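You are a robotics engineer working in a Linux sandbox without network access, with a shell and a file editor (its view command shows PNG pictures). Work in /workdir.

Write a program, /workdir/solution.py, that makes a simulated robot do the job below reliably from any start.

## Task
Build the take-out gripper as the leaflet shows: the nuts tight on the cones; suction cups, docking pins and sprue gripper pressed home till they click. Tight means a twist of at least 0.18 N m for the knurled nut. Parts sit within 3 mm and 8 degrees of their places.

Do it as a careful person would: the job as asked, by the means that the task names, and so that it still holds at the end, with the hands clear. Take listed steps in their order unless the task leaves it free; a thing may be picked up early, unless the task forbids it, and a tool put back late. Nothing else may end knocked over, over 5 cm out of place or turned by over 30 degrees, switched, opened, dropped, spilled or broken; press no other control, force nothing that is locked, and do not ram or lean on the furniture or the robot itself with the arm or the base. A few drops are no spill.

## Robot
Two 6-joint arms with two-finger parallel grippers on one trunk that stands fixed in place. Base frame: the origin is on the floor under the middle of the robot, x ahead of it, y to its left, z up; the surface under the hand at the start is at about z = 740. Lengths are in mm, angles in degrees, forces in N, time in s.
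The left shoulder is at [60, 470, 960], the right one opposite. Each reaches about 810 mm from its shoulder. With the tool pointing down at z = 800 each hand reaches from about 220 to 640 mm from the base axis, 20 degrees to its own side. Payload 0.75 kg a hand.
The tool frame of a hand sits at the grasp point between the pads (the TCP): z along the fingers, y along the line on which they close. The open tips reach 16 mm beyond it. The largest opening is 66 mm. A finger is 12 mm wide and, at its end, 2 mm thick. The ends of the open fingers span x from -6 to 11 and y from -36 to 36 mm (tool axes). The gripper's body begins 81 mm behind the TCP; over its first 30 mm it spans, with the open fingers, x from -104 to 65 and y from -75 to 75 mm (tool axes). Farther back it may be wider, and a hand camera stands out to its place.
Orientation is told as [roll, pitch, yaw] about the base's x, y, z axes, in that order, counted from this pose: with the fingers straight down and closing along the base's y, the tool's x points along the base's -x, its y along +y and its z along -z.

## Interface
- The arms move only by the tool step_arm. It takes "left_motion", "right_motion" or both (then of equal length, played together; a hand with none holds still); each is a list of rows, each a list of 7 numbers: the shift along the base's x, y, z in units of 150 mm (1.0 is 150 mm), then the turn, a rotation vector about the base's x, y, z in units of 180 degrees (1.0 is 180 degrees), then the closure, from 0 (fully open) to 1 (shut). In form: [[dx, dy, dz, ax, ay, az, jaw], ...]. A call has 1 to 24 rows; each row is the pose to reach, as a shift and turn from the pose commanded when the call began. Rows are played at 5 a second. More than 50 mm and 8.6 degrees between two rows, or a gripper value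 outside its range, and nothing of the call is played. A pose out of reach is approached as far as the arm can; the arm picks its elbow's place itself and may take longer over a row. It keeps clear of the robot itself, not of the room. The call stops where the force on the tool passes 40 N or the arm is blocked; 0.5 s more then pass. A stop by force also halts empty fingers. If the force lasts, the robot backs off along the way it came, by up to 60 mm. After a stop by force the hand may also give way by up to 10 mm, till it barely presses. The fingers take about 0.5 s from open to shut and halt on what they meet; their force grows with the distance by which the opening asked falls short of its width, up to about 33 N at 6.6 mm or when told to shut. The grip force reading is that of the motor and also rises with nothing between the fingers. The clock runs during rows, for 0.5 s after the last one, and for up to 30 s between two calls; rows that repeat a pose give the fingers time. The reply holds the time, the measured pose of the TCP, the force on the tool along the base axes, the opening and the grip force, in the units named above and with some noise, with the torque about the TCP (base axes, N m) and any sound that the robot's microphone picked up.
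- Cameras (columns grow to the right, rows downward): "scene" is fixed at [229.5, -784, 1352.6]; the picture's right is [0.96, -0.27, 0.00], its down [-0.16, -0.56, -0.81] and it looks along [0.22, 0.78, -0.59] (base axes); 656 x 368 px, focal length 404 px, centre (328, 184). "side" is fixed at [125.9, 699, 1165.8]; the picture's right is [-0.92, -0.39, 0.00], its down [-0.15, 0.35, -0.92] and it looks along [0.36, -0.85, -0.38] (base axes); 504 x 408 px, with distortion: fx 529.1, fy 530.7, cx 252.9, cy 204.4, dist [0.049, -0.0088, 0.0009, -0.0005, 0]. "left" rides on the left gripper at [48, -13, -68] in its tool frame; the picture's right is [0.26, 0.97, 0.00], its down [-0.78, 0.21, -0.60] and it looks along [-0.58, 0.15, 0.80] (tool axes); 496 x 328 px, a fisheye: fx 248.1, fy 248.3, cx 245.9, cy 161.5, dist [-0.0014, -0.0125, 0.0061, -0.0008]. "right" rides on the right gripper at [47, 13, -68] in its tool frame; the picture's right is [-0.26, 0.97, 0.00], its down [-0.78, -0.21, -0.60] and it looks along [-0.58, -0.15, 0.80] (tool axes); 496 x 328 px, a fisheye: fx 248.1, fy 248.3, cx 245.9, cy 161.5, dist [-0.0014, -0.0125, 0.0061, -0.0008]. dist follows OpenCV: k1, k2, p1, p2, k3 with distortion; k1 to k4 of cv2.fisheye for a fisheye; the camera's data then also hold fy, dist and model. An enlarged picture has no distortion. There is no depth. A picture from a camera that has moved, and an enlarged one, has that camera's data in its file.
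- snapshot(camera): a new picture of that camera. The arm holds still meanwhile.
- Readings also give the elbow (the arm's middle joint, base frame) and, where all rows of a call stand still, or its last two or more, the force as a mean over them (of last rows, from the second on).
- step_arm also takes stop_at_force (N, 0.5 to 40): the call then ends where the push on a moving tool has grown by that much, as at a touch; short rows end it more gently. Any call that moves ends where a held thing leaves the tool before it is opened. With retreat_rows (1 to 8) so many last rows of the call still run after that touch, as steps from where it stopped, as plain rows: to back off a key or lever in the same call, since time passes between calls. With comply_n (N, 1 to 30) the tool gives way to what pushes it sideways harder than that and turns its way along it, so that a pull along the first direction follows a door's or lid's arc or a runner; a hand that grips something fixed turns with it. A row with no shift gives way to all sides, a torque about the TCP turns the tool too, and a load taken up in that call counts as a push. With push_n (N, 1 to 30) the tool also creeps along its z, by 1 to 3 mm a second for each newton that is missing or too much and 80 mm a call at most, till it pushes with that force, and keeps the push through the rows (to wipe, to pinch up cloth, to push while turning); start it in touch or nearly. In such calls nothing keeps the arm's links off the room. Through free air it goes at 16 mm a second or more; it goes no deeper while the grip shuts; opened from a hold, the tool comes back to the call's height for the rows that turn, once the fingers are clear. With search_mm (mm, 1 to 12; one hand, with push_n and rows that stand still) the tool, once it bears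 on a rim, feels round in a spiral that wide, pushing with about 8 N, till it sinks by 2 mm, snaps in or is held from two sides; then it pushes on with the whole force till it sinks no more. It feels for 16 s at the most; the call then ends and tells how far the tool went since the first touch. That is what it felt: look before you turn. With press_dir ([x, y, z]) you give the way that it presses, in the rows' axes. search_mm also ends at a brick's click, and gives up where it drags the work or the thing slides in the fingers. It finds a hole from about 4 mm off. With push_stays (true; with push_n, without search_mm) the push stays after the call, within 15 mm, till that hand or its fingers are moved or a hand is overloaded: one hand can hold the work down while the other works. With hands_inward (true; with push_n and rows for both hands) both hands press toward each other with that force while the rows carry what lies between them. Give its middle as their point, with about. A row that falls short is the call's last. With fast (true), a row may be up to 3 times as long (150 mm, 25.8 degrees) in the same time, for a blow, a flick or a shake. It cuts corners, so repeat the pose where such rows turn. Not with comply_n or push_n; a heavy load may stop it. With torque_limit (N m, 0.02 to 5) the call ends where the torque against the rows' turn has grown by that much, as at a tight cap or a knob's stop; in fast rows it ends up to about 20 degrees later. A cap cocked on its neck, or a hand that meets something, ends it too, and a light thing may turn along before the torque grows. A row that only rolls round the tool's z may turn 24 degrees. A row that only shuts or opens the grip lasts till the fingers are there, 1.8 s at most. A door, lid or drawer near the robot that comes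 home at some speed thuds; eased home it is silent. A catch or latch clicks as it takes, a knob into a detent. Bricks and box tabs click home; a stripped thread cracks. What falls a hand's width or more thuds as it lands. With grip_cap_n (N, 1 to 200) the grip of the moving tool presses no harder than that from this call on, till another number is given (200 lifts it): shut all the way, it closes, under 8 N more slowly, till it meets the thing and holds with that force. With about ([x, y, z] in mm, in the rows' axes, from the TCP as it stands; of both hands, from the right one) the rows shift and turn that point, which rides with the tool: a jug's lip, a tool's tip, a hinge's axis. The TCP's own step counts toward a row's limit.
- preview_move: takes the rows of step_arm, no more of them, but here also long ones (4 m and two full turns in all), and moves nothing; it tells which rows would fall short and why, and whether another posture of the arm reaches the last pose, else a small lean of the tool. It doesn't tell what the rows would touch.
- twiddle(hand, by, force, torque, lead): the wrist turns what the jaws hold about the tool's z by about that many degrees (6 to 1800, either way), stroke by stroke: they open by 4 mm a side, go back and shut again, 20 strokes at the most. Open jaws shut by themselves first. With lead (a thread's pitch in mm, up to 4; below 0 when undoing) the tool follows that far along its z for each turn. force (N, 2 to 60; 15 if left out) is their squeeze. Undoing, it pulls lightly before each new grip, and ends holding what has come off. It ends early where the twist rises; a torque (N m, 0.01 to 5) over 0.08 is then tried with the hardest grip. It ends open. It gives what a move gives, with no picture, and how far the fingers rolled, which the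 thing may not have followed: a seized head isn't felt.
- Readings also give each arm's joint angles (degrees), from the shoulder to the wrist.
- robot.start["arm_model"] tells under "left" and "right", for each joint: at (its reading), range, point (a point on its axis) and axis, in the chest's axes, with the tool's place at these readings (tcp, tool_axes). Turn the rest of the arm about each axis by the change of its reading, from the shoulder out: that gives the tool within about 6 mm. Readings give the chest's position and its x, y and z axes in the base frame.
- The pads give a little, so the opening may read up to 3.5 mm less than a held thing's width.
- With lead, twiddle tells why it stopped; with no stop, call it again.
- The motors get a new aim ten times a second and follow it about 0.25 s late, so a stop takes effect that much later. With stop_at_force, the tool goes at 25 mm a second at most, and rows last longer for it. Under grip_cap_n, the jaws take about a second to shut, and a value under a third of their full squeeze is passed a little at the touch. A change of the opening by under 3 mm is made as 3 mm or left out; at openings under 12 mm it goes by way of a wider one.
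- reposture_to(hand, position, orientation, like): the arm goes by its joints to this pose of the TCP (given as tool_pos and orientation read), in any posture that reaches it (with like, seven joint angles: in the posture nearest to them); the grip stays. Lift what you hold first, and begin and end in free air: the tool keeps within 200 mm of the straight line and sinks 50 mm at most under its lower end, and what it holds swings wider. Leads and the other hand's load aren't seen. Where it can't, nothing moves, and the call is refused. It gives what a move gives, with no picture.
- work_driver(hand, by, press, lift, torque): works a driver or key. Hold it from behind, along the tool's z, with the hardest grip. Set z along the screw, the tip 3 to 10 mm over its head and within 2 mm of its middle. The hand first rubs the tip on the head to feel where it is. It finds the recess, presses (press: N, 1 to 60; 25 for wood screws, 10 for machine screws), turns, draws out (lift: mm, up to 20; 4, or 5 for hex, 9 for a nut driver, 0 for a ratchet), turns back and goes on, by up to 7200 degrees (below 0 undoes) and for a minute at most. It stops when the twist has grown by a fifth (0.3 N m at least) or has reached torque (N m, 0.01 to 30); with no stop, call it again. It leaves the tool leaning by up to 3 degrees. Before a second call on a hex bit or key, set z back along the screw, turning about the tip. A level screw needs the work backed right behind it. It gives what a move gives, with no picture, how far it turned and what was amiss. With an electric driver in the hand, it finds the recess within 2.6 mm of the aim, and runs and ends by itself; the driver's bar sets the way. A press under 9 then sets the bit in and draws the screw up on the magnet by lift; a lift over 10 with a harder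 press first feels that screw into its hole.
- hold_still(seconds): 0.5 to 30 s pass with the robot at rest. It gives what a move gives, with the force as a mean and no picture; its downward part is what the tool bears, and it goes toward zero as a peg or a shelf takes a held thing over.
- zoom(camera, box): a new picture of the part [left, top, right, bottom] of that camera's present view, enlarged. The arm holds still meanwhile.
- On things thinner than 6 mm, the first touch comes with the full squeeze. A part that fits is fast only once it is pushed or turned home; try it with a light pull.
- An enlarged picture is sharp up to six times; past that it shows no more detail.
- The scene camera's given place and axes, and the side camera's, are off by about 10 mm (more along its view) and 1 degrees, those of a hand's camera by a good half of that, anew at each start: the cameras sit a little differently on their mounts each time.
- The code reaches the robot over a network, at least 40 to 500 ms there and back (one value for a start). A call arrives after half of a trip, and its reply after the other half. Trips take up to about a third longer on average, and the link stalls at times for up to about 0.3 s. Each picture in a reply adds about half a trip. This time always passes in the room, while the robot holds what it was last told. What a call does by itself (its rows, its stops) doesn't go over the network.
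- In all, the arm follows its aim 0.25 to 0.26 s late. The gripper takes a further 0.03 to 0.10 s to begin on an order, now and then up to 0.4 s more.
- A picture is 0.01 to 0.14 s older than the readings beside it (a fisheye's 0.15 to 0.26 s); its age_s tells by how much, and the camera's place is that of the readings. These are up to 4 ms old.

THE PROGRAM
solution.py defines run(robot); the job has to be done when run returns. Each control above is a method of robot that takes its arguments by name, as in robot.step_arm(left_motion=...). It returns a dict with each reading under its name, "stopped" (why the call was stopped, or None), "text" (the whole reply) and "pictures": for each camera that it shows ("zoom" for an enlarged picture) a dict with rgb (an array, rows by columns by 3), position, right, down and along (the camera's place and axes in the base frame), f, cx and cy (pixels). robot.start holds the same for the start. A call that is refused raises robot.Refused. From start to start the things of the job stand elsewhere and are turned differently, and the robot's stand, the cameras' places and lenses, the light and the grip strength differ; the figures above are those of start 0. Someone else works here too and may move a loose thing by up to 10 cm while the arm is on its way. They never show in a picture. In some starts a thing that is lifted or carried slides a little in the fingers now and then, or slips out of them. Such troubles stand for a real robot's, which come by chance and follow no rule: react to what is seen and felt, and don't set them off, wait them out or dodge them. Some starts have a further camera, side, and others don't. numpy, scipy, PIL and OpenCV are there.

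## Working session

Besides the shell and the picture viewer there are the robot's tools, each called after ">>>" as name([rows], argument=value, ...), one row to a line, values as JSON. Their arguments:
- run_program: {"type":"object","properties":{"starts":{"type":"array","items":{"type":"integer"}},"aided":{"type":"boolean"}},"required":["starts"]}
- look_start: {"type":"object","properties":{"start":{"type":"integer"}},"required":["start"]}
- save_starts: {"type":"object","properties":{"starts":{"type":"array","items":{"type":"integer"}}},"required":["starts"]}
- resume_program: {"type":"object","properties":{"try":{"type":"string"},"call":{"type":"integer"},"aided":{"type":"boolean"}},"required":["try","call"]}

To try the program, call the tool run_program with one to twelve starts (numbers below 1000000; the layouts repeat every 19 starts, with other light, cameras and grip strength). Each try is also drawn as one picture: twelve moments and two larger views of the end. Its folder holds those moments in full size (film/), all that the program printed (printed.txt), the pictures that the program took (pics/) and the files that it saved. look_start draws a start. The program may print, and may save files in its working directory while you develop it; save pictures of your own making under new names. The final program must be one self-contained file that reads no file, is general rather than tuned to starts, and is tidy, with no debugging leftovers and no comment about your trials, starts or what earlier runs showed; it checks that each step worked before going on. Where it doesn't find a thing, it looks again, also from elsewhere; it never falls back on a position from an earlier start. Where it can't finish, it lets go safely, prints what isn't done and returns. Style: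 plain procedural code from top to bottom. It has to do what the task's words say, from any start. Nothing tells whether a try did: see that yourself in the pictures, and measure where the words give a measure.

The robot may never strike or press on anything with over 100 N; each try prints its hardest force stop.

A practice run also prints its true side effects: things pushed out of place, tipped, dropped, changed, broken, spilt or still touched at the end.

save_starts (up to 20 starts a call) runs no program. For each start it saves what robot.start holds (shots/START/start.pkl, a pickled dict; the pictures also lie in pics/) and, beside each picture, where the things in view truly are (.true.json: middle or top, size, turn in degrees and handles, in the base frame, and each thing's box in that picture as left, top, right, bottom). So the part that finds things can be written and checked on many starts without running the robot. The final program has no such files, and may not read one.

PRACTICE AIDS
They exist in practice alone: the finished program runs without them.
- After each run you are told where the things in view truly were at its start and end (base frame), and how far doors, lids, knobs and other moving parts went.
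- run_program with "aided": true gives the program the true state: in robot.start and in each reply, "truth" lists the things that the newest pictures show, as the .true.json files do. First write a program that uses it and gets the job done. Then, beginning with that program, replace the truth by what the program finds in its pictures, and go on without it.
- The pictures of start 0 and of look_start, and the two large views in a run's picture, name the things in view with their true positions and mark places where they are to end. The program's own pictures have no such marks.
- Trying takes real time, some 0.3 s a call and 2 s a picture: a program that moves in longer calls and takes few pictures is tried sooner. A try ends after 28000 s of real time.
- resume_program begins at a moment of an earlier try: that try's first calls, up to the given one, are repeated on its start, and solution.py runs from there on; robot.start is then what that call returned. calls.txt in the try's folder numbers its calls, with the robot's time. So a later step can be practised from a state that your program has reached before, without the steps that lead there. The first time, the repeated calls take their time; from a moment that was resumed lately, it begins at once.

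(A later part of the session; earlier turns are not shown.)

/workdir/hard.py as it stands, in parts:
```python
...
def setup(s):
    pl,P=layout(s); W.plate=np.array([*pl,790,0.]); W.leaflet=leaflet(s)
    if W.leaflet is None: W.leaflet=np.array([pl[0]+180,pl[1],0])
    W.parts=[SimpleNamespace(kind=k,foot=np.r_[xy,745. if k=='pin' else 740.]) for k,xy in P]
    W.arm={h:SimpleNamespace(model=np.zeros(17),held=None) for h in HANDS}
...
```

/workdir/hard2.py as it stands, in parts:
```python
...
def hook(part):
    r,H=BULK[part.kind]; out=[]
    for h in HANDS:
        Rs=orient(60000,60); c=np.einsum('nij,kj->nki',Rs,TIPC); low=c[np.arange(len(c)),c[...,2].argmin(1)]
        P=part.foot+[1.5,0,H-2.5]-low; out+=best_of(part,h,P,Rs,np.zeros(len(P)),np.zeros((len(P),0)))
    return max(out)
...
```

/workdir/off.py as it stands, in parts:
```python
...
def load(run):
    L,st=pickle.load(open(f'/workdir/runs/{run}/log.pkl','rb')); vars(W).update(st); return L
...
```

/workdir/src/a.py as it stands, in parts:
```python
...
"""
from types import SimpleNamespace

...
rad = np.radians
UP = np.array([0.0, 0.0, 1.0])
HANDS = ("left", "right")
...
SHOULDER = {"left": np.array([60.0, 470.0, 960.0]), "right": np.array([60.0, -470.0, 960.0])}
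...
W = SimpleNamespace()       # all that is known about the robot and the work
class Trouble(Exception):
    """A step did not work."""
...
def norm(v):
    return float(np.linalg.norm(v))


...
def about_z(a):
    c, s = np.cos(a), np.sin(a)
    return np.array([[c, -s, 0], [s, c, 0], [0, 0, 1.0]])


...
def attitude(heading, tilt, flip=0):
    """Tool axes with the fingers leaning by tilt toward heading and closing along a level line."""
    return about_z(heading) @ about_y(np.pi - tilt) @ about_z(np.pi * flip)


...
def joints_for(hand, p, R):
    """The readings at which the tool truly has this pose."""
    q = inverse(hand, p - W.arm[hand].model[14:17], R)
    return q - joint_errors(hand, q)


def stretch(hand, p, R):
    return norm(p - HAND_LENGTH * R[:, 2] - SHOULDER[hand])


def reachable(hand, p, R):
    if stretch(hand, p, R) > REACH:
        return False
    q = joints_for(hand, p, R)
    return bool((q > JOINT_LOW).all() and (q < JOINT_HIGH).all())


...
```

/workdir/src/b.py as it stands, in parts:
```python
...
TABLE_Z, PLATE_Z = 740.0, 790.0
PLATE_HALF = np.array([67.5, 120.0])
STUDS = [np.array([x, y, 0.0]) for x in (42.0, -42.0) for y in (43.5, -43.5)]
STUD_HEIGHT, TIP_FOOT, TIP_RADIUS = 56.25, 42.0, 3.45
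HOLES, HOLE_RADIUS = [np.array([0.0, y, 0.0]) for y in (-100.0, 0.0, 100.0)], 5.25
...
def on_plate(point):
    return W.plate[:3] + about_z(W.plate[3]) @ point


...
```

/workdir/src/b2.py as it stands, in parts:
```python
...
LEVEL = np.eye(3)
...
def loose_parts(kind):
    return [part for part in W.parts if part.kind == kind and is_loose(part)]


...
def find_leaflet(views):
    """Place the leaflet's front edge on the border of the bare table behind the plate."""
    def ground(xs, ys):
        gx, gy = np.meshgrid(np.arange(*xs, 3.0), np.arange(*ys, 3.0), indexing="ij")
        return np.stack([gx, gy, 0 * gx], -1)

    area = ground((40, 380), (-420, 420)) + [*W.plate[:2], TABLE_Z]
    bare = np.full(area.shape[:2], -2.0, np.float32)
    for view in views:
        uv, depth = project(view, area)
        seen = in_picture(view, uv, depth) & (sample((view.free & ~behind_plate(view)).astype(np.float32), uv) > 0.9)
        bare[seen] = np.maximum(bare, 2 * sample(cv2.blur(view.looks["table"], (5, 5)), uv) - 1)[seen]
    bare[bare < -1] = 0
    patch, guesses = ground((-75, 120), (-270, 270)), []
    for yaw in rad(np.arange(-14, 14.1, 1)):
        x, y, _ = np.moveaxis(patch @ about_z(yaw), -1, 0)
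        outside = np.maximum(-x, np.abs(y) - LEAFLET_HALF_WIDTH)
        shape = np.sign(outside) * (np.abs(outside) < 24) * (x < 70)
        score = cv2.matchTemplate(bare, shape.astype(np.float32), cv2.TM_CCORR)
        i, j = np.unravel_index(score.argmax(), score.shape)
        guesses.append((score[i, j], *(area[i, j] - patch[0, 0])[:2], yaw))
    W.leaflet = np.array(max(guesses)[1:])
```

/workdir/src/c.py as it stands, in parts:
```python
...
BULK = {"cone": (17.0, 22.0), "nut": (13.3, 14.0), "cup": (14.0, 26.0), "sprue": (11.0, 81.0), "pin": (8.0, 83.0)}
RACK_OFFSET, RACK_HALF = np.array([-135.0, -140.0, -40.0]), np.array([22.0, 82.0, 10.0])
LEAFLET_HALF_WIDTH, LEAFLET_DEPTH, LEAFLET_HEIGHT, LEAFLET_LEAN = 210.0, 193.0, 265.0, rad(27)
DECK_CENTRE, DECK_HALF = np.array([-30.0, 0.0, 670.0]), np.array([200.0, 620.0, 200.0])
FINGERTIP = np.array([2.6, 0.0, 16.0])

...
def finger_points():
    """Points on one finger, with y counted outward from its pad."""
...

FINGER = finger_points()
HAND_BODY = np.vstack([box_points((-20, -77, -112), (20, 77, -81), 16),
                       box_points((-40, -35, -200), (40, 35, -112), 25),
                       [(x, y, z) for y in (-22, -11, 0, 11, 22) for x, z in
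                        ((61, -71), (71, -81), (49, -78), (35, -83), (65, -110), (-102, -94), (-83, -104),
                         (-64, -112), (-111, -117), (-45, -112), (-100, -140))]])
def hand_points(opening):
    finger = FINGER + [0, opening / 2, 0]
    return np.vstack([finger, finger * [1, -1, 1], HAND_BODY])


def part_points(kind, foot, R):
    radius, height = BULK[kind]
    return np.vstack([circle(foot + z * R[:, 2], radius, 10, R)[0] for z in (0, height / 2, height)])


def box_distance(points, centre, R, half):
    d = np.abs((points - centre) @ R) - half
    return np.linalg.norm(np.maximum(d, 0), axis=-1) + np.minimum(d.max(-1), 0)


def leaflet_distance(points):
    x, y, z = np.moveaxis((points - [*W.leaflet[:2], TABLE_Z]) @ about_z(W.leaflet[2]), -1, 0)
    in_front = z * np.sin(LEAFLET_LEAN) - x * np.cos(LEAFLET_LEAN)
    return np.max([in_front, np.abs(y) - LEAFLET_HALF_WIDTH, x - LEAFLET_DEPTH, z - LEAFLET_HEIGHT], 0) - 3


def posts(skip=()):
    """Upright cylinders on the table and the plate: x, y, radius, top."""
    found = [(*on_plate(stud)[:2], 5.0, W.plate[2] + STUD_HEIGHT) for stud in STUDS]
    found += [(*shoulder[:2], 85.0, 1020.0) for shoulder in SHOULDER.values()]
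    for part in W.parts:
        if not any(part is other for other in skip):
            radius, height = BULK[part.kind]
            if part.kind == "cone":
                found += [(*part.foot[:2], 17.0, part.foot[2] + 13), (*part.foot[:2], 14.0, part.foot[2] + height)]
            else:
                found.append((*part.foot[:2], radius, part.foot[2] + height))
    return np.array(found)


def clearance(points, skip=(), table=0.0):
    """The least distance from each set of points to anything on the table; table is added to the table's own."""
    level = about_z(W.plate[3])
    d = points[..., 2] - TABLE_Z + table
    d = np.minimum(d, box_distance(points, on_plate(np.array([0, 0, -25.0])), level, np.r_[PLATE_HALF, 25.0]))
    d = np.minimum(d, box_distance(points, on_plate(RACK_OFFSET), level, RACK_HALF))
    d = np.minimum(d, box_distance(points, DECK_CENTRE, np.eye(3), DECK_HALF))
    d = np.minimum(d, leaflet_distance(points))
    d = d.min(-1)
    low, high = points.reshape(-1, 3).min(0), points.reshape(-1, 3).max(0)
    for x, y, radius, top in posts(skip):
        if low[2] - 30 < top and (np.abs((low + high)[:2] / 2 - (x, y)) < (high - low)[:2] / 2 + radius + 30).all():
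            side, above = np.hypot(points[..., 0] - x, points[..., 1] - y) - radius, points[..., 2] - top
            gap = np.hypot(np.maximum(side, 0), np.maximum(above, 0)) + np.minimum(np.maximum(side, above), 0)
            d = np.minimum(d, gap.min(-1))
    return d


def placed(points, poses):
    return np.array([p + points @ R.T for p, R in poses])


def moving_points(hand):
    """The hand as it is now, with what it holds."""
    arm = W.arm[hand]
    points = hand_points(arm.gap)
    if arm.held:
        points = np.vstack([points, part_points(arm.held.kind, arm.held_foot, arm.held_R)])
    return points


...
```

```bash
cd /workdir && python3 - <<'E'
s=open('src/b2.py').read()
s=s.replace("    W.leaflet = np.array(max(guesses)[1:])\n","    W.leaflet = np.array(max(guesses)[1:]) - [LEAFLET_LIP, 0, 0]\n")
open('src/b2.py','w').write(s)
s=open('src/c.py').read()
s=s.replace('''LEAFLET_HALF_WIDTH, LEAFLET_DEPTH, LEAFLET_HEIGHT, LEAFLET_LEAN = 210.0, 193.0, 265.0, rad(27)
DECK_CENTRE, DECK_HALF = np.array([-30.0, 0.0, 670.0]), np.array([200.0, 620.0, 200.0])
''','''LEAFLET_HALF_WIDTH, LEAFLET_DEPTH, LEAFLET_HEIGHT, LEAFLET_LEAN, LEAFLET_LIP = 210.0, 193.0, 265.0, rad(27), 7.0
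DECK_CENTRE, DECK_HALF = np.array([-30.0, 0.0, 670.0]), np.array([212.0, 620.0, 205.0])
''')
s=s.replace('''    finger = FINGER + [0, opening / 2, 0]
    return np.vstack([finger, finger * [1, -1, 1], HAND_BODY])
''','''    """Points on the hand, those on the ends of the fingers first."""
    finger = FINGER + [0, opening / 2, 0]
    return np.vstack([np.stack([finger, finger * [1, -1, 1]], 1).reshape(-1, 3), HAND_BODY])
''')
s=s.replace('''FINGER = finger_points()
''','''FINGER = finger_points()
FINGER_ENDS = 2 * int((FINGER[:, 2] > FINGERTIP[2] - 20).sum())
''')
i=s.index('def posts'); j=s.index('def placed')
s=s[:i]+'''def posts(skip=()):
    """Upright cylinders on the table and the plate: x, y, radius, top."""
    found = [(*on_plate(stud)[:2], 5.0, W.plate[2] + STUD_HEIGHT) for stud in STUDS]
    found += [(*shoulder[:2], 95.0, 1020.0) for shoulder in SHOULDER.values()]
    for part in W.parts:
        if not any(part is other for other in skip):
            radius, height = BULK[part.kind]
            found.append((*part.foot[:2], radius, part.foot[2] + height))
    return np.array(found)


def clearance(points, skip=(), ends=0):
    """The least distance from each set of points to anything; the first few may come close to what is below."""
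    level = about_z(W.plate[3])
    table = points[..., 2] - TABLE_Z
    plate = box_distance(points, on_plate(np.array([0, 0, -25.0])), level, np.r_[PLATE_HALF, 25.0])
    table[..., :ends] += 30
    plate[..., :ends] += 30 * (points[..., :ends, 2].min(-1, keepdims=True, initial=1e4) > W.plate[2])
    d = np.min([table, plate, box_distance(points, on_plate(RACK_OFFSET), level, RACK_HALF),
                box_distance(points, DECK_CENTRE, LEVEL, DECK_HALF), leaflet_distance(points)], 0).min(-1)
    low, high = points.reshape(-1, 3).min(0), points.reshape(-1, 3).max(0)
    for x, y, radius, top in posts(skip):
        if low[2] - 30 < top and (np.abs((low + high)[:2] / 2 - (x, y)) < (high - low)[:2] / 2 + radius + 30).all():
            side, above = np.hypot(points[..., 0] - x, points[..., 1] - y) - radius, points[..., 2] - top
            gap = np.hypot(np.maximum(side, 0), np.maximum(above, 0)) + np.minimum(np.maximum(side, above), 0)
            d = np.minimum(d, gap.min(-1))
    return d


'''+s[j:]
s=s.replace("    return np.array([p + points @ R.T for p, R in poses])","    return np.array([p + points @ R.T for p, R in poses], np.float32)")
s=s.replace('''    d = np.abs((points - centre) @ R) - half
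    return np.linalg.norm(np.maximum(d, 0), axis=-1) + np.minimum(d.max(-1), 0)
''','''    local = np.tensordot(R.T, points - centre, (1, -1))
    d = [np.abs(x) - size for x, size in zip(local, half)]
    return np.sqrt(sum(np.maximum(x, 0) ** 2 for x in d)) + np.minimum(np.max(d, 0), 0)
''')
s=s.replace("part_points(arm.held.kind, arm.held_foot, arm.held_R)","part_points(arm.held.kind, arm.grip.foot, arm.grip.R)")
open('src/c.py','w').write(s)
E
cat > src/d.py <<'E'


# ---------------------------------------------------------------- planning

# For each kind: the opening that passes over it, the heights at which it is gripped, the height over
# the plate at which its foot meets the stud or the hole, and the height at which it is let go.
OPENING = {"cone": 44.0, "nut": 36.0, "cup": 38.0, "sprue": 34.0, "pin": 28.0}
GRIP_HEIGHTS = {"cone": (0,), "nut": (0,), "cup": (15, 22), "sprue": (33, 50), "pin": (48, 62)}
ENTRY = {"cone": STUD_HEIGHT, "nut": STUD_HEIGHT, "cup": STUD_HEIGHT, "sprue": 0.0, "pin": 0.0}
HOME = {"cone": 0.0, "nut": 22.0, "cup": 46.0, "sprue": -12.0, "pin": -13.0}
THREAD_START, THREAD_PITCH = 31.0, 1.5
TILTS = rad([0, 10, -10, 20, -20, 27, -27, 33, -33, 39, -39, 45, -45])
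SPINS = rad(np.arange(0, 360, 10))
ROOMY, TIGHT, BARELY = 12.0, 4.0, 0.5
NEVER = -1000.0


def make_grip(kind, tilt, height, cost):
    """How a part sits in the hand: its foot and its axes in the tool frame."""
    R = attitude(0, tilt)
    height = max(height, 2.5 + 5.5 * abs(np.sin(tilt)) + 5 * np.cos(tilt))
    pads = FINGERTIP - (0, 0, 10 if height > 30 else 5)
    return SimpleNamespace(kind=kind, foot=pads - height * R[2], R=R.T, cost=cost + 4 * abs(tilt) + 0.2 * (tilt < 0))


GRIPS = {kind: sorted((make_grip(kind, tilt, height, 3.0 * k) for k, height in enumerate(heights) for tilt in TILTS),
                      key=lambda grip: grip.cost) for kind, heights in GRIP_HEIGHTS.items()}


def tool_pose(grip, foot, R):
    """The pose of the tool that has its part at this foot with these axes."""
    axes = R @ grip.R.T
    return foot - axes @ grip.foot, axes


def list_places():
    points = {"cone": STUDS, "nut": STUDS, "sprue": HOLES[1:2], "cup": STUDS, "pin": HOLES[::2]}
    return [SimpleNamespace(kind=kind, point=point + HOME[kind] * UP, turn=0.0, final=True)
            for kind in points for point in points[kind]]


def open_places(kind):
    return [place for place in W.places if place.kind == kind and not any(part.place is place for part in W.parts)]


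def place_pose(place):
    return on_plate(place.point), about_z(W.plate[3] + place.turn)


def stack_under(foot):
    return [part for part in W.parts if norm((part.foot - foot)[:2]) < 8]


def strain(hand, p, R):
    """A little for each awkward thing in a posture."""
    q = np.degrees(joints_for(hand, p, R))
    return (0.05 * max(0.0, stretch(hand, p, R) - 565) + 0.08 * max(0.0, 28 - q[4])
            + 0.002 * abs(q[5]) + 0.03 * max(0.0, abs(q[5]) - 145) + 0.004 * abs(q[3]))


def rate_spins(hand, grip, foot, R, rise, least):
    """For each spin of a grip about the part's axis, how well the hand can be there; 0 is best."""
    poses = [tool_pose(grip, foot, R @ about_z(spin)) for spin in SPINS]
    able = [k for k, (p, axes) in enumerate(poses) if reachable(hand, p + rise * UP, axes) and reachable(hand, p, axes)]
    scores = np.full(len(SPINS), NEVER)
    if able:
        room = clearance(placed(hand_points(OPENING[grip.kind]), [poses[k] for k in able]), stack_under(foot), FINGER_ENDS)
        for k, gap in zip(able, room):
            if gap >= least:
                scores[k] = -(ROOMY - min(gap, ROOMY)) ** 2 / ROOMY - strain(hand, *poses[k])
    return scores


def rate_taking(hand, grip, part, least):
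    return rate_spins(hand, grip, part.foot, part.R, 40.0, least)


def rate_putting(hand, grip, place, least):
    rise = ENTRY[place.kind] - place.point[2] + 8 if place.point[2] > -20 else 20.0
    return rate_spins(hand, grip, *place_pose(place), rise, least)


def plan_transfer(part, place, least, memo):
    """The best way to carry a part to a place in one grip, or None."""
    def rated(rate, hand, grip, thing):
        key = hand, id(grip), id(thing), least
        if key not in memo:
            memo[key] = thing, rate(hand, grip, thing, least)
        return memo[key][1]

    best = None
    for grip in GRIPS[part.kind]:
        if best and best.score > -grip.cost - 0.5:
            break
        for hand in HANDS:
            taking = rated(rate_taking, hand, grip, part)
            if taking.max() == NEVER:
                continue
            putting = rated(rate_putting, hand, grip, place)
            if part.kind == "sprue":
                putting = np.full(len(SPINS), max(putting[0], putting[len(SPINS) // 2])) if False else np.maximum(putting, np.roll(putting, len(SPINS) // 2))
            else:
                putting = putting.max()
            scores = taking + putting - grip.cost
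            if scores.max() > (best.score if best else NEVER / 2):
                best = SimpleNamespace(score=scores.max(), part=part, place=place, hand=hand, grip=grip,
                                       spin=SPINS[scores.argmax()], slide=None)
    return best
E
cat > sim0.py <<'E'
exec(open('/workdir/hard.py').read().split("def about_x")[0])
import itertools
def setup2(s):
    setup(s); W.places=list_places()
    yaw=0
    for f in glob.glob(f'/workdir/shots/{s%19}/pics/*.true.json'):
        for t in json.load(open(f))['things']:
            if t['name']=='sprue gripper': yaw=rad(t['yaw']+90)
    for p in W.parts: p.R=about_z(yaw) if p.kind=='sprue' else LEVEL; p.place=None
if __name__=='__main__':
  for s in range(19):
    setup2(s); out=[]; t0=time.time()
    for kind in ('cone','nut','sprue','cup','pin'):
        while open_places(kind):
            parts,places,memo=loose_parts(kind),open_places(kind),{}
            M=[[plan_transfer(a,b,TIGHT,memo) for b in places] for a in parts]
            perm=max(itertools.permutations(range(len(parts))),key=lambda pm:sum(M[i][j].score if M[i][j] else -25 for i,j in enumerate(pm)))
            C=[M[i][j] for i,j in enumerate(perm) if M[i][j]]
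            if C: m=max(C,key=lambda m:m.score); a,b=m.part,m.place; out.append('%s%d/%.0f'%(m.hand[0],round(np.degrees(np.arcsin(m.grip.R[2,0]))),-m.score))
            else:
                a,b=parts[0],places[perm[0]]
                pk=[h[0] for h in HANDS if any(rate_taking(h,g,a,TIGHT).max()>NEVER for g in GRIPS[kind])]; pt=[h[0] for h in HANDS if any(rate_putting(h,g,b,TIGHT).max()>NEVER for g in GRIPS[kind])]
                out.append(f"[{kind} take {''.join(pk) or '-'} put {''.join(pt) or '-'}]")
            a.place=b; a.foot,a.R=place_pose(b)
        out.append('|')
    print(s,*out,'%.0fs'%(time.time()-t0),flush=True)
E
python3 sim0.py
```

```text
0 r0/0 r0/1 l10/1 [cone take - put lr] | r0/0 l10/1 r20/1 l27/2 | r0/1 | r0/1 r0/1 r10/1 r20/2 | r0/0 l27/2 | 10s
1 l0/0 l-10/1 l10/2 l20/3 | l0/0 l0/0 l0/0 l0/0 | r-39/4 | l10/2 r20/2 l27/2 l10/5 | l0/0 l0/0 | 17s
2 l0/0 l0/0 l0/0 l0/1 | l0/0 l0/0 l0/1 l0/1 | l33/4 | l0/0 l20/2 r20/2 [cup take - put lr] | l0/0 l0/0 | 9s
3 l20/1 r33/3 l39/3 [cone take - put lr] | r0/0 l20/1 r27/2 l39/3 | r20/2 | r0/0 r10/2 r33/3 r20/10 | r0/0 l33/3 | 15s
4 l10/1 r10/1 l27/2 l33/3 | r0/0 l10/1 l27/2 [nut take - put lr] | r0/1 | r0/0 r0/1 r0/1 r20/2 | r0/0 l27/2 | 12s
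5 l0/0 r10/1 l20/2 l20/2 | l0/0 r10/1 l20/1 l33/3 | r10/2 | r0/0 r10/1 r20/2 [cup take - put lr] | r0/0 l10/2 | 11s
6 r0/0 r0/0 l10/1 l27/2 | l10/1 l20/2 l33/3 r20/3 | r0/0 | r0/0 r0/0 l20/2 r0/4 | r0/1 r0/1 | 23s
7 l0/0 l20/2 l27/2 [cone take - put l] | l0/0 l20/2 l20/2 l33/3 | [sprue take r put l] | r33/3 [cup take r put l] [cup take r put l] [cup take r put l] | l10/1 r33/3 | 15s
8 l20/2 l39/3 [cone take l put r] [cone take - put r] | r0/0 r20/2 l20/2 l39/3 | r20/6 | r0/0 r0/0 r0/0 r10/1 | r0/0 r10/1 | 14s
9 l20/2 l39/3 l-39/4 r-20/4 | l20/2 l39/3 l39/3 [nut take - put r] | r10/1 | r0/0 r10/2 r10/2 r33/4 | r0/0 l33/3 | 15s
10 l0/0 l0/0 l10/1 l20/2 | l0/0 l0/1 r-10/3 [nut take - put lr] | r27/3 | r0/0 r0/0 r0/1 r20/2 | r0/1 l0/1 | 14s
11 l10/1 l27/2 l27/2 [cone take l put r] | l10/1 r0/1 r20/2 [nut take - put lr] | r20/2 | r10/1 r27/2 r20/2 r39/4 | r0/1 l20/2 | 12s
12 l0/1 l20/1 r-20/2 l27/2 | r0/0 l0/1 l20/1 [nut take - put lr] | r0/0 | r0/0 r0/0 r0/0 r10/3 | r0/0 r20/2 | 14s
13 r0/0 r0/0 l20/2 r20/2 | r0/1 l20/2 l39/3 l39/4 | r0/0 | r0/0 r0/0 r0/0 r10/2 | r0/0 r10/1 | 11s
14 l0/0 l10/1 l10/2 [cone take - put lr] | l0/0 l10/1 r10/1 l33/3 | l0/1 | r10/1 r20/2 r27/2 r39/4 | l0/1 r0/1 | 10s
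15 l20/2 l39/3 l-39/4 [cone take l put r] | r20/1 l20/1 r33/3 l39/3 | r27/3 | r33/3 r33/3 r-10/4 [cup take - put lr] | r10/2 l27/2 | 14s
16 l0/0 l20/1 l-33/3 l20/5 | l0/0 l20/1 l20/2 r33/2 | r33/3 | r20/1 r33/3 r39/3 [cup take - put lr] | l10/1 r10/1 | 12s
17 l0/0 l10/1 l10/1 r10/2 | l0/0 l10/1 l10/1 [nut take - put lr] | [sprue take - put lr] | r0/0 r10/1 r-10/2 r20/2 | r0/0 l10/1 | 13s
18 l0/0 l20/2 r33/3 l-27/8 | l0/0 l20/2 l20/2 l33/3 | r33/3 | r20/1 r33/3 r39/3 r-45/6 | l10/1 r10/1 | 15s
```

```bash
cd /workdir && python3 - <<'E'
s=open('src/d.py').read()
s=s.replace('''                putting = np.full(len(SPINS), max(putting[0], putting[len(SPINS) // 2])) if False else np.maximum(putting, np.roll(putting, len(SPINS) // 2))
''','''                putting = np.maximum(putting, np.roll(putting, len(SPINS) // 2))
''')
i=s.index('def make_grip'); j=s.index('def tool_pose')
s=s[:i]+'''def make_grip(kind, tilt, height, aside=0.0, cost=0.0):
    """How a part sits in the hand: its foot and its axes in the tool frame."""
    R = attitude(0, tilt)
    height = max(height, 2.5 + abs(5.5 * np.sign(tilt) - aside) * abs(np.sin(tilt)) + 5 * np.cos(tilt))
    pads = FINGERTIP + (aside, 0, -10 if height > 30 else -5)
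    return SimpleNamespace(kind=kind, foot=pads - height * R[2], R=R.T, cost=cost + 4 * abs(tilt) + 0.2 * (tilt < 0))


GRIPS = {kind: sorted((make_grip(kind, tilt, height, aside, 2.5 * k + abs(aside))
                       for k, height in enumerate(heights) for tilt in TILTS for aside in (0, -2.5, 2.5)),
                      key=lambda grip: grip.cost) for kind, heights in GRIP_HEIGHTS.items()}


'''+s[j:]
s=s.replace('''ROOMY, TIGHT, BARELY = 12.0, 4.0, 0.5
''','''HOOK_HEIGHT = {"cone": 19.5, "nut": 11.5, "cup": 22.0}
ROOMY, TIGHT, BARELY = 12.0, 4.0, 0.0
''')
s=s.replace('''def plan_transfer(part, place, least, memo):
    """The best way to carry a part to a place in one grip, or None."""
''','''def plan_transfer(part, place, least, memo):
    """The best way to carry a part to a place, or just to take it up, in one grip; None if there is none."""
''').replace('''            putting = rated(rate_putting, hand, grip, place)
''','''            putting = rated(rate_putting, hand, grip, place) if place else 0 * SPINS
''').replace('''spin=SPINS[scores.argmax()], slide=None)''','''spin=SPINS[scores.argmax()], shift=None)''')
s+='''

def moved(part, foot, R):
    return SimpleNamespace(**dict(vars(part), foot=foot, R=R))


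def resting_places(part):
    """Free places at which a part can be set down on its way, those in easy reach of both arms first."""
    if part.kind in ("sprue", "pin"):
        spots = [SimpleNamespace(kind=part.kind, point=hole - 6 * UP, turn=angle, final=False) for hole in HOLES
                 for angle in rad([0, 45, 90, 135] if part.kind == "sprue" else [0])]
        spots = [spot for spot in spots if all(other is part for other in stack_under(place_pose(spot)[0]))]
    else:
        spots = [SimpleNamespace(kind=part.kind, point=np.array([x, y, TABLE_Z - PLATE_Z]), turn=0.0, final=False)
                 for x in np.arange(-190, 60, 20.0) for y in np.arange(-300, 301, 20.0)]
        shapes = np.array([part_points(part.kind, *place_pose(spot)) for spot in spots])
        room = clearance(shapes, [part], shapes.shape[1])
        spots = [spot for spot, gap in zip(spots, room) if gap > 24 and place_pose(spot)[0][0] > 260]
    return sorted(spots, key=lambda spot: max(norm(place_pose(spot)[0] - shoulder) for shoulder in SHOULDER.values()))


def plan_relay(part, place, least, memo):
    """A move to a resting place from which the part can go on to its own place."""
    plans, others = [], [other for other in W.parts if other is not part]
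    for spot in resting_places(part)[:24]:
        first = plan_transfer(part, spot, least, memo)
        if first:
            parts, W.parts = W.parts, others
            second = plan_transfer(moved(part, *place_pose(spot)), place, TIGHT, memo)
            W.parts = parts
            if second:
                first.score += second.score
                plans.append(first)
        if len(plans) >= 4 and part.kind != "sprue":
            break
    return max(plans, key=lambda plan: plan.score, default=None)


def hook_point(R):
    """The lowest corner of the shut fingers."""
    return FINGERTIP - (5.5 * np.sign(R[2, 0]), 2 * np.clip(R[2, 1] / 0.4, -1, 1), 0)


def hook_pose(part, R):
    return part.foot + HOOK_HEIGHT[part.kind] * UP - R @ hook_point(R), R


def plan_slide(part):
    """How to draw a part out of a tight corner with the corner of the shut fingers in its bore."""
    axes = [attitude(heading, lean) @ about_z(spin) for heading in rad(np.arange(0, 360, 10))
            for lean in rad(np.arange(20, 61, 5)) for spin in rad(np.arange(0, 360, 15))]
    poses = [hook_pose(part, R) for R in axes if abs(R[2, 0]) > 0.28 and abs(R[2, 1]) < 0.65]
    fingers, hooks = hand_points(0), []
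    for hand in HANDS:
        able = [(p, R) for p, R in poses if reachable(hand, p + 15 * UP, R) and reachable(hand, p, R)]
        if able:
            room = clearance(placed(fingers, able), [part], FINGER_ENDS)
            hooks += [(min(gap, ROOMY) - 3 * abs(R[2, 1]) - strain(hand, p, R) / 2, hand, p, R)
                      for gap, (p, R) in zip(room, able) if gap > BARELY - 2]
    hooks = sorted(hooks, key=lambda hook: -hook[0])[:60]
    shape, best = part_points(part.kind, part.foot, LEVEL), None
    parts, W.parts = W.parts, [other for other in W.parts if other is not part]
    for direction in rad(np.arange(0, 360, 15)):
        for length in (30, 45, 60, 80, 100, 125):
            shift = length * about_z(direction)[:, 0]
            way = np.outer(np.linspace(0, 1, length // 10 + 1), shift)
            room = clearance(shape + way[:, None], (), len(shape))
            if room.min() < min(room[0], 8) - 1 or part.foot[0] + shift[0] < 230:
                break
            able = [hook for hook in hooks if reachable(hook[1], hook[2] + shift + 15 * UP, hook[3])]
            if not able:
                break
            taking = plan_transfer(moved(part, part.foot + shift, LEVEL), None, 8.0, {})
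            if taking:
                for score, hand, p, R in able[:12]:
                    room = clearance(placed(fingers, [(p + step, R) for step in way]), (), FINGER_ENDS)
                    score += min(room.min(), ROOMY) - min(room[0], ROOMY) - 0.015 * length + taking.score / 5
                    if best is None or score > best.score:
                        best = SimpleNamespace(score=score, room=room.min(), part=part, hand=hand, R=R, shift=shift)
                break
    W.parts = parts
    return best if best and best.room > BARELY - 2 else None


def plan_move(kind):
    """The next move toward mounting the parts of a kind: straight to a place, by way of a rest, or a slide."""
    parts, places, memo = loose_parts(kind), open_places(kind), {}
    direct = {(i, j): plan_transfer(part, place, TIGHT, memo)
              for i, part in enumerate(parts) for j, place in enumerate(places)}
    count = min(len(parts), len(places))
    pairs = max((list(zip(some, order)) for some in combinations(range(len(parts)), count)
                 for order in permutations(range(len(places)), count)),
                key=lambda pairs: sum(direct[pair].score if direct[pair] else -25 for pair in pairs))
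    if any(direct[pair] for pair in pairs):
        return max(filter(None, (direct[pair] for pair in pairs)), key=lambda plan: plan.score)
    for i, j in pairs:
        part, place = parts[i], places[j]
        if plan_transfer(part, None, TIGHT, memo):
            plan = plan_relay(part, place, TIGHT, memo) or plan_transfer(part, place, BARELY, memo)
        else:
            slide = plan_slide(part) if kind in HOOK_HEIGHT else None
            plan = ((slide if slide and slide.room > TIGHT else None) or plan_transfer(part, place, 2.0, memo)
                    or plan_relay(part, place, 2.0, memo) or slide
                    or plan_transfer(part, place, BARELY, memo) or plan_relay(part, place, BARELY, memo))
        if plan:
            return plan
    raise Trouble(f"no way was found to reach a {kind}")
'''
open('src/d.py','w').write(s)
s=open('src/a.py').read()
s=s.replace("from types import","from itertools import combinations, permutations\nfrom types import")
open('src/a.py','w').write(s)
E
cat > sim1.py <<'E'
exec(open('/workdir/sim0.py').read().split("if __name__")[0])
def room_of(m):
    p,R=tool_pose(m.grip,m.part.foot,m.part.R@about_z(m.spin)); return clearance(placed(hand_points(OPENING[m.part.kind]),[(p,R)]),[m.part],FINGER_ENDS)[0]
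for s in ([int(a) for a in sys.argv[1:]] or range(19)):
    setup2(s); out=[]; t0=time.time()
    for kind in ('cone','nut','sprue','cup','pin'):
        while open_places(kind):
            t1=time.time()
            try: m=plan_move(kind)
            except Trouble: 
                a=loose_parts(kind)[0]; out.append(f'FAIL {kind} {a.foot[:2]}'); a.place=open_places(kind)[0]; a.foot,a.R=place_pose(a.place); continue
            a=m.part; dt='%.0fs'%(time.time()-t1)
            if m.shift is not None:
                R=m.R; out.append(f'[slide {kind} {m.hand[0]} room {m.room:.1f} by {m.shift[:2].round()} lean {np.degrees(np.arccos(-R[2,2])):.0f} edge {np.degrees(np.arcsin(R[2,0])):.0f} roll {np.degrees(np.arcsin(R[2,1])):.0f} {dt}]'); a.foot=a.foot+m.shift; continue
            r=room_of(m)
            if not m.place.final: out.append(f'[relay {kind} {m.hand[0]} to {m.place.point[:2]} {m.score:.0f} {dt}]')
            else: a.place=m.place
            if r<6.5 or m.score<-7 and m.place.final: out.append(f'({kind} room {r:.1f} score {m.score:.0f} tilt {np.degrees(np.arcsin(m.grip.R[2,0])):.0f})')
            a.foot,a.R=place_pose(m.place)
    print(s,*out,'%.0fs'%(time.time()-t0),flush=True)
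E
(python3 sim1.py 0 1 2 3 4 5 6 7 8 9 > v/s1.txt 2>&1 & python3 sim1.py 10 11 12 13 14 15 16 17 18 > v/s2.txt 2>&1; wait); cat v/s1.txt v/s2.txt
```

```text
0 [slide cone r room 4.4 by [ 40. -69.] lean 40 edge 19 roll -34 21s] 36s
1 19s
2 [slide cup l room 12.2 by [21. 21.] lean 35 edge -34 roll 9 11s] 25s
3 [slide cone l room 13.3 by [-8. 29.] lean 40 edge -40 roll 0 6s] (cup room 4.5 score -10 tilt 20) 28s
4 [slide nut l room 12.2 by [15. 26.] lean 55 edge -52 roll 12 14s] 28s
5 [slide cup r room 13.0 by [ 15. -26.] lean 45 edge 45 roll 0 30s] 39s
6 (cup room 5.5 score -4 tilt 0) 20s
7 [slide cone l room -1.1 by [  0. 100.] lean 35 edge -17 roll -30 8s] [relay sprue r to [   0. -100.] -11 4s] [relay cup r to [-190.  -20.] -4 5s] [relay cup r to [-190.  -20.] -3 5s] [relay cup r to [-190.    0.] -5 4s] 46s
8 (cone room 13.5 score -12 tilt 45) [slide cone r room 5.3 by [ 40. -69.] lean 35 edge -17 roll 30 19s] (sprue room 4.9 score -6 tilt 20) 37s
9 [slide nut r room 2.2 by [ 40. -69.] lean 35 edge -17 roll 30 11s] 32s
10 [slide nut r room 2.6 by [43. 12.] lean 20 edge -17 roll 10 32s] 50s
11 [relay cone l to [-150.   40.] -2 3s] [slide nut l room 0.6 by [21. 77.] lean 45 edge 30 roll 30 6s] 29s
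12 (nut room 2.2 score -10 tilt -20) 25s
13 13s
14 [slide cone r room 13.2 by [ 15. -26.] lean 45 edge -45 roll 0 13s] 23s
15 [relay cone l to [-190.  140.] -3 3s] (cup room 4.2 score -11 tilt 33) 33s
16 FAIL cup [604.   7.] 19s
17 [slide nut l room 11.8 by [ 0. 60.] lean 40 edge -38 roll 10 18s] (nut room 4.7 score -8 tilt 27) (sprue room 3.1 score -11 tilt 20) 33s
18 (cone room 4.3 score -8 tilt -27) 28s
```

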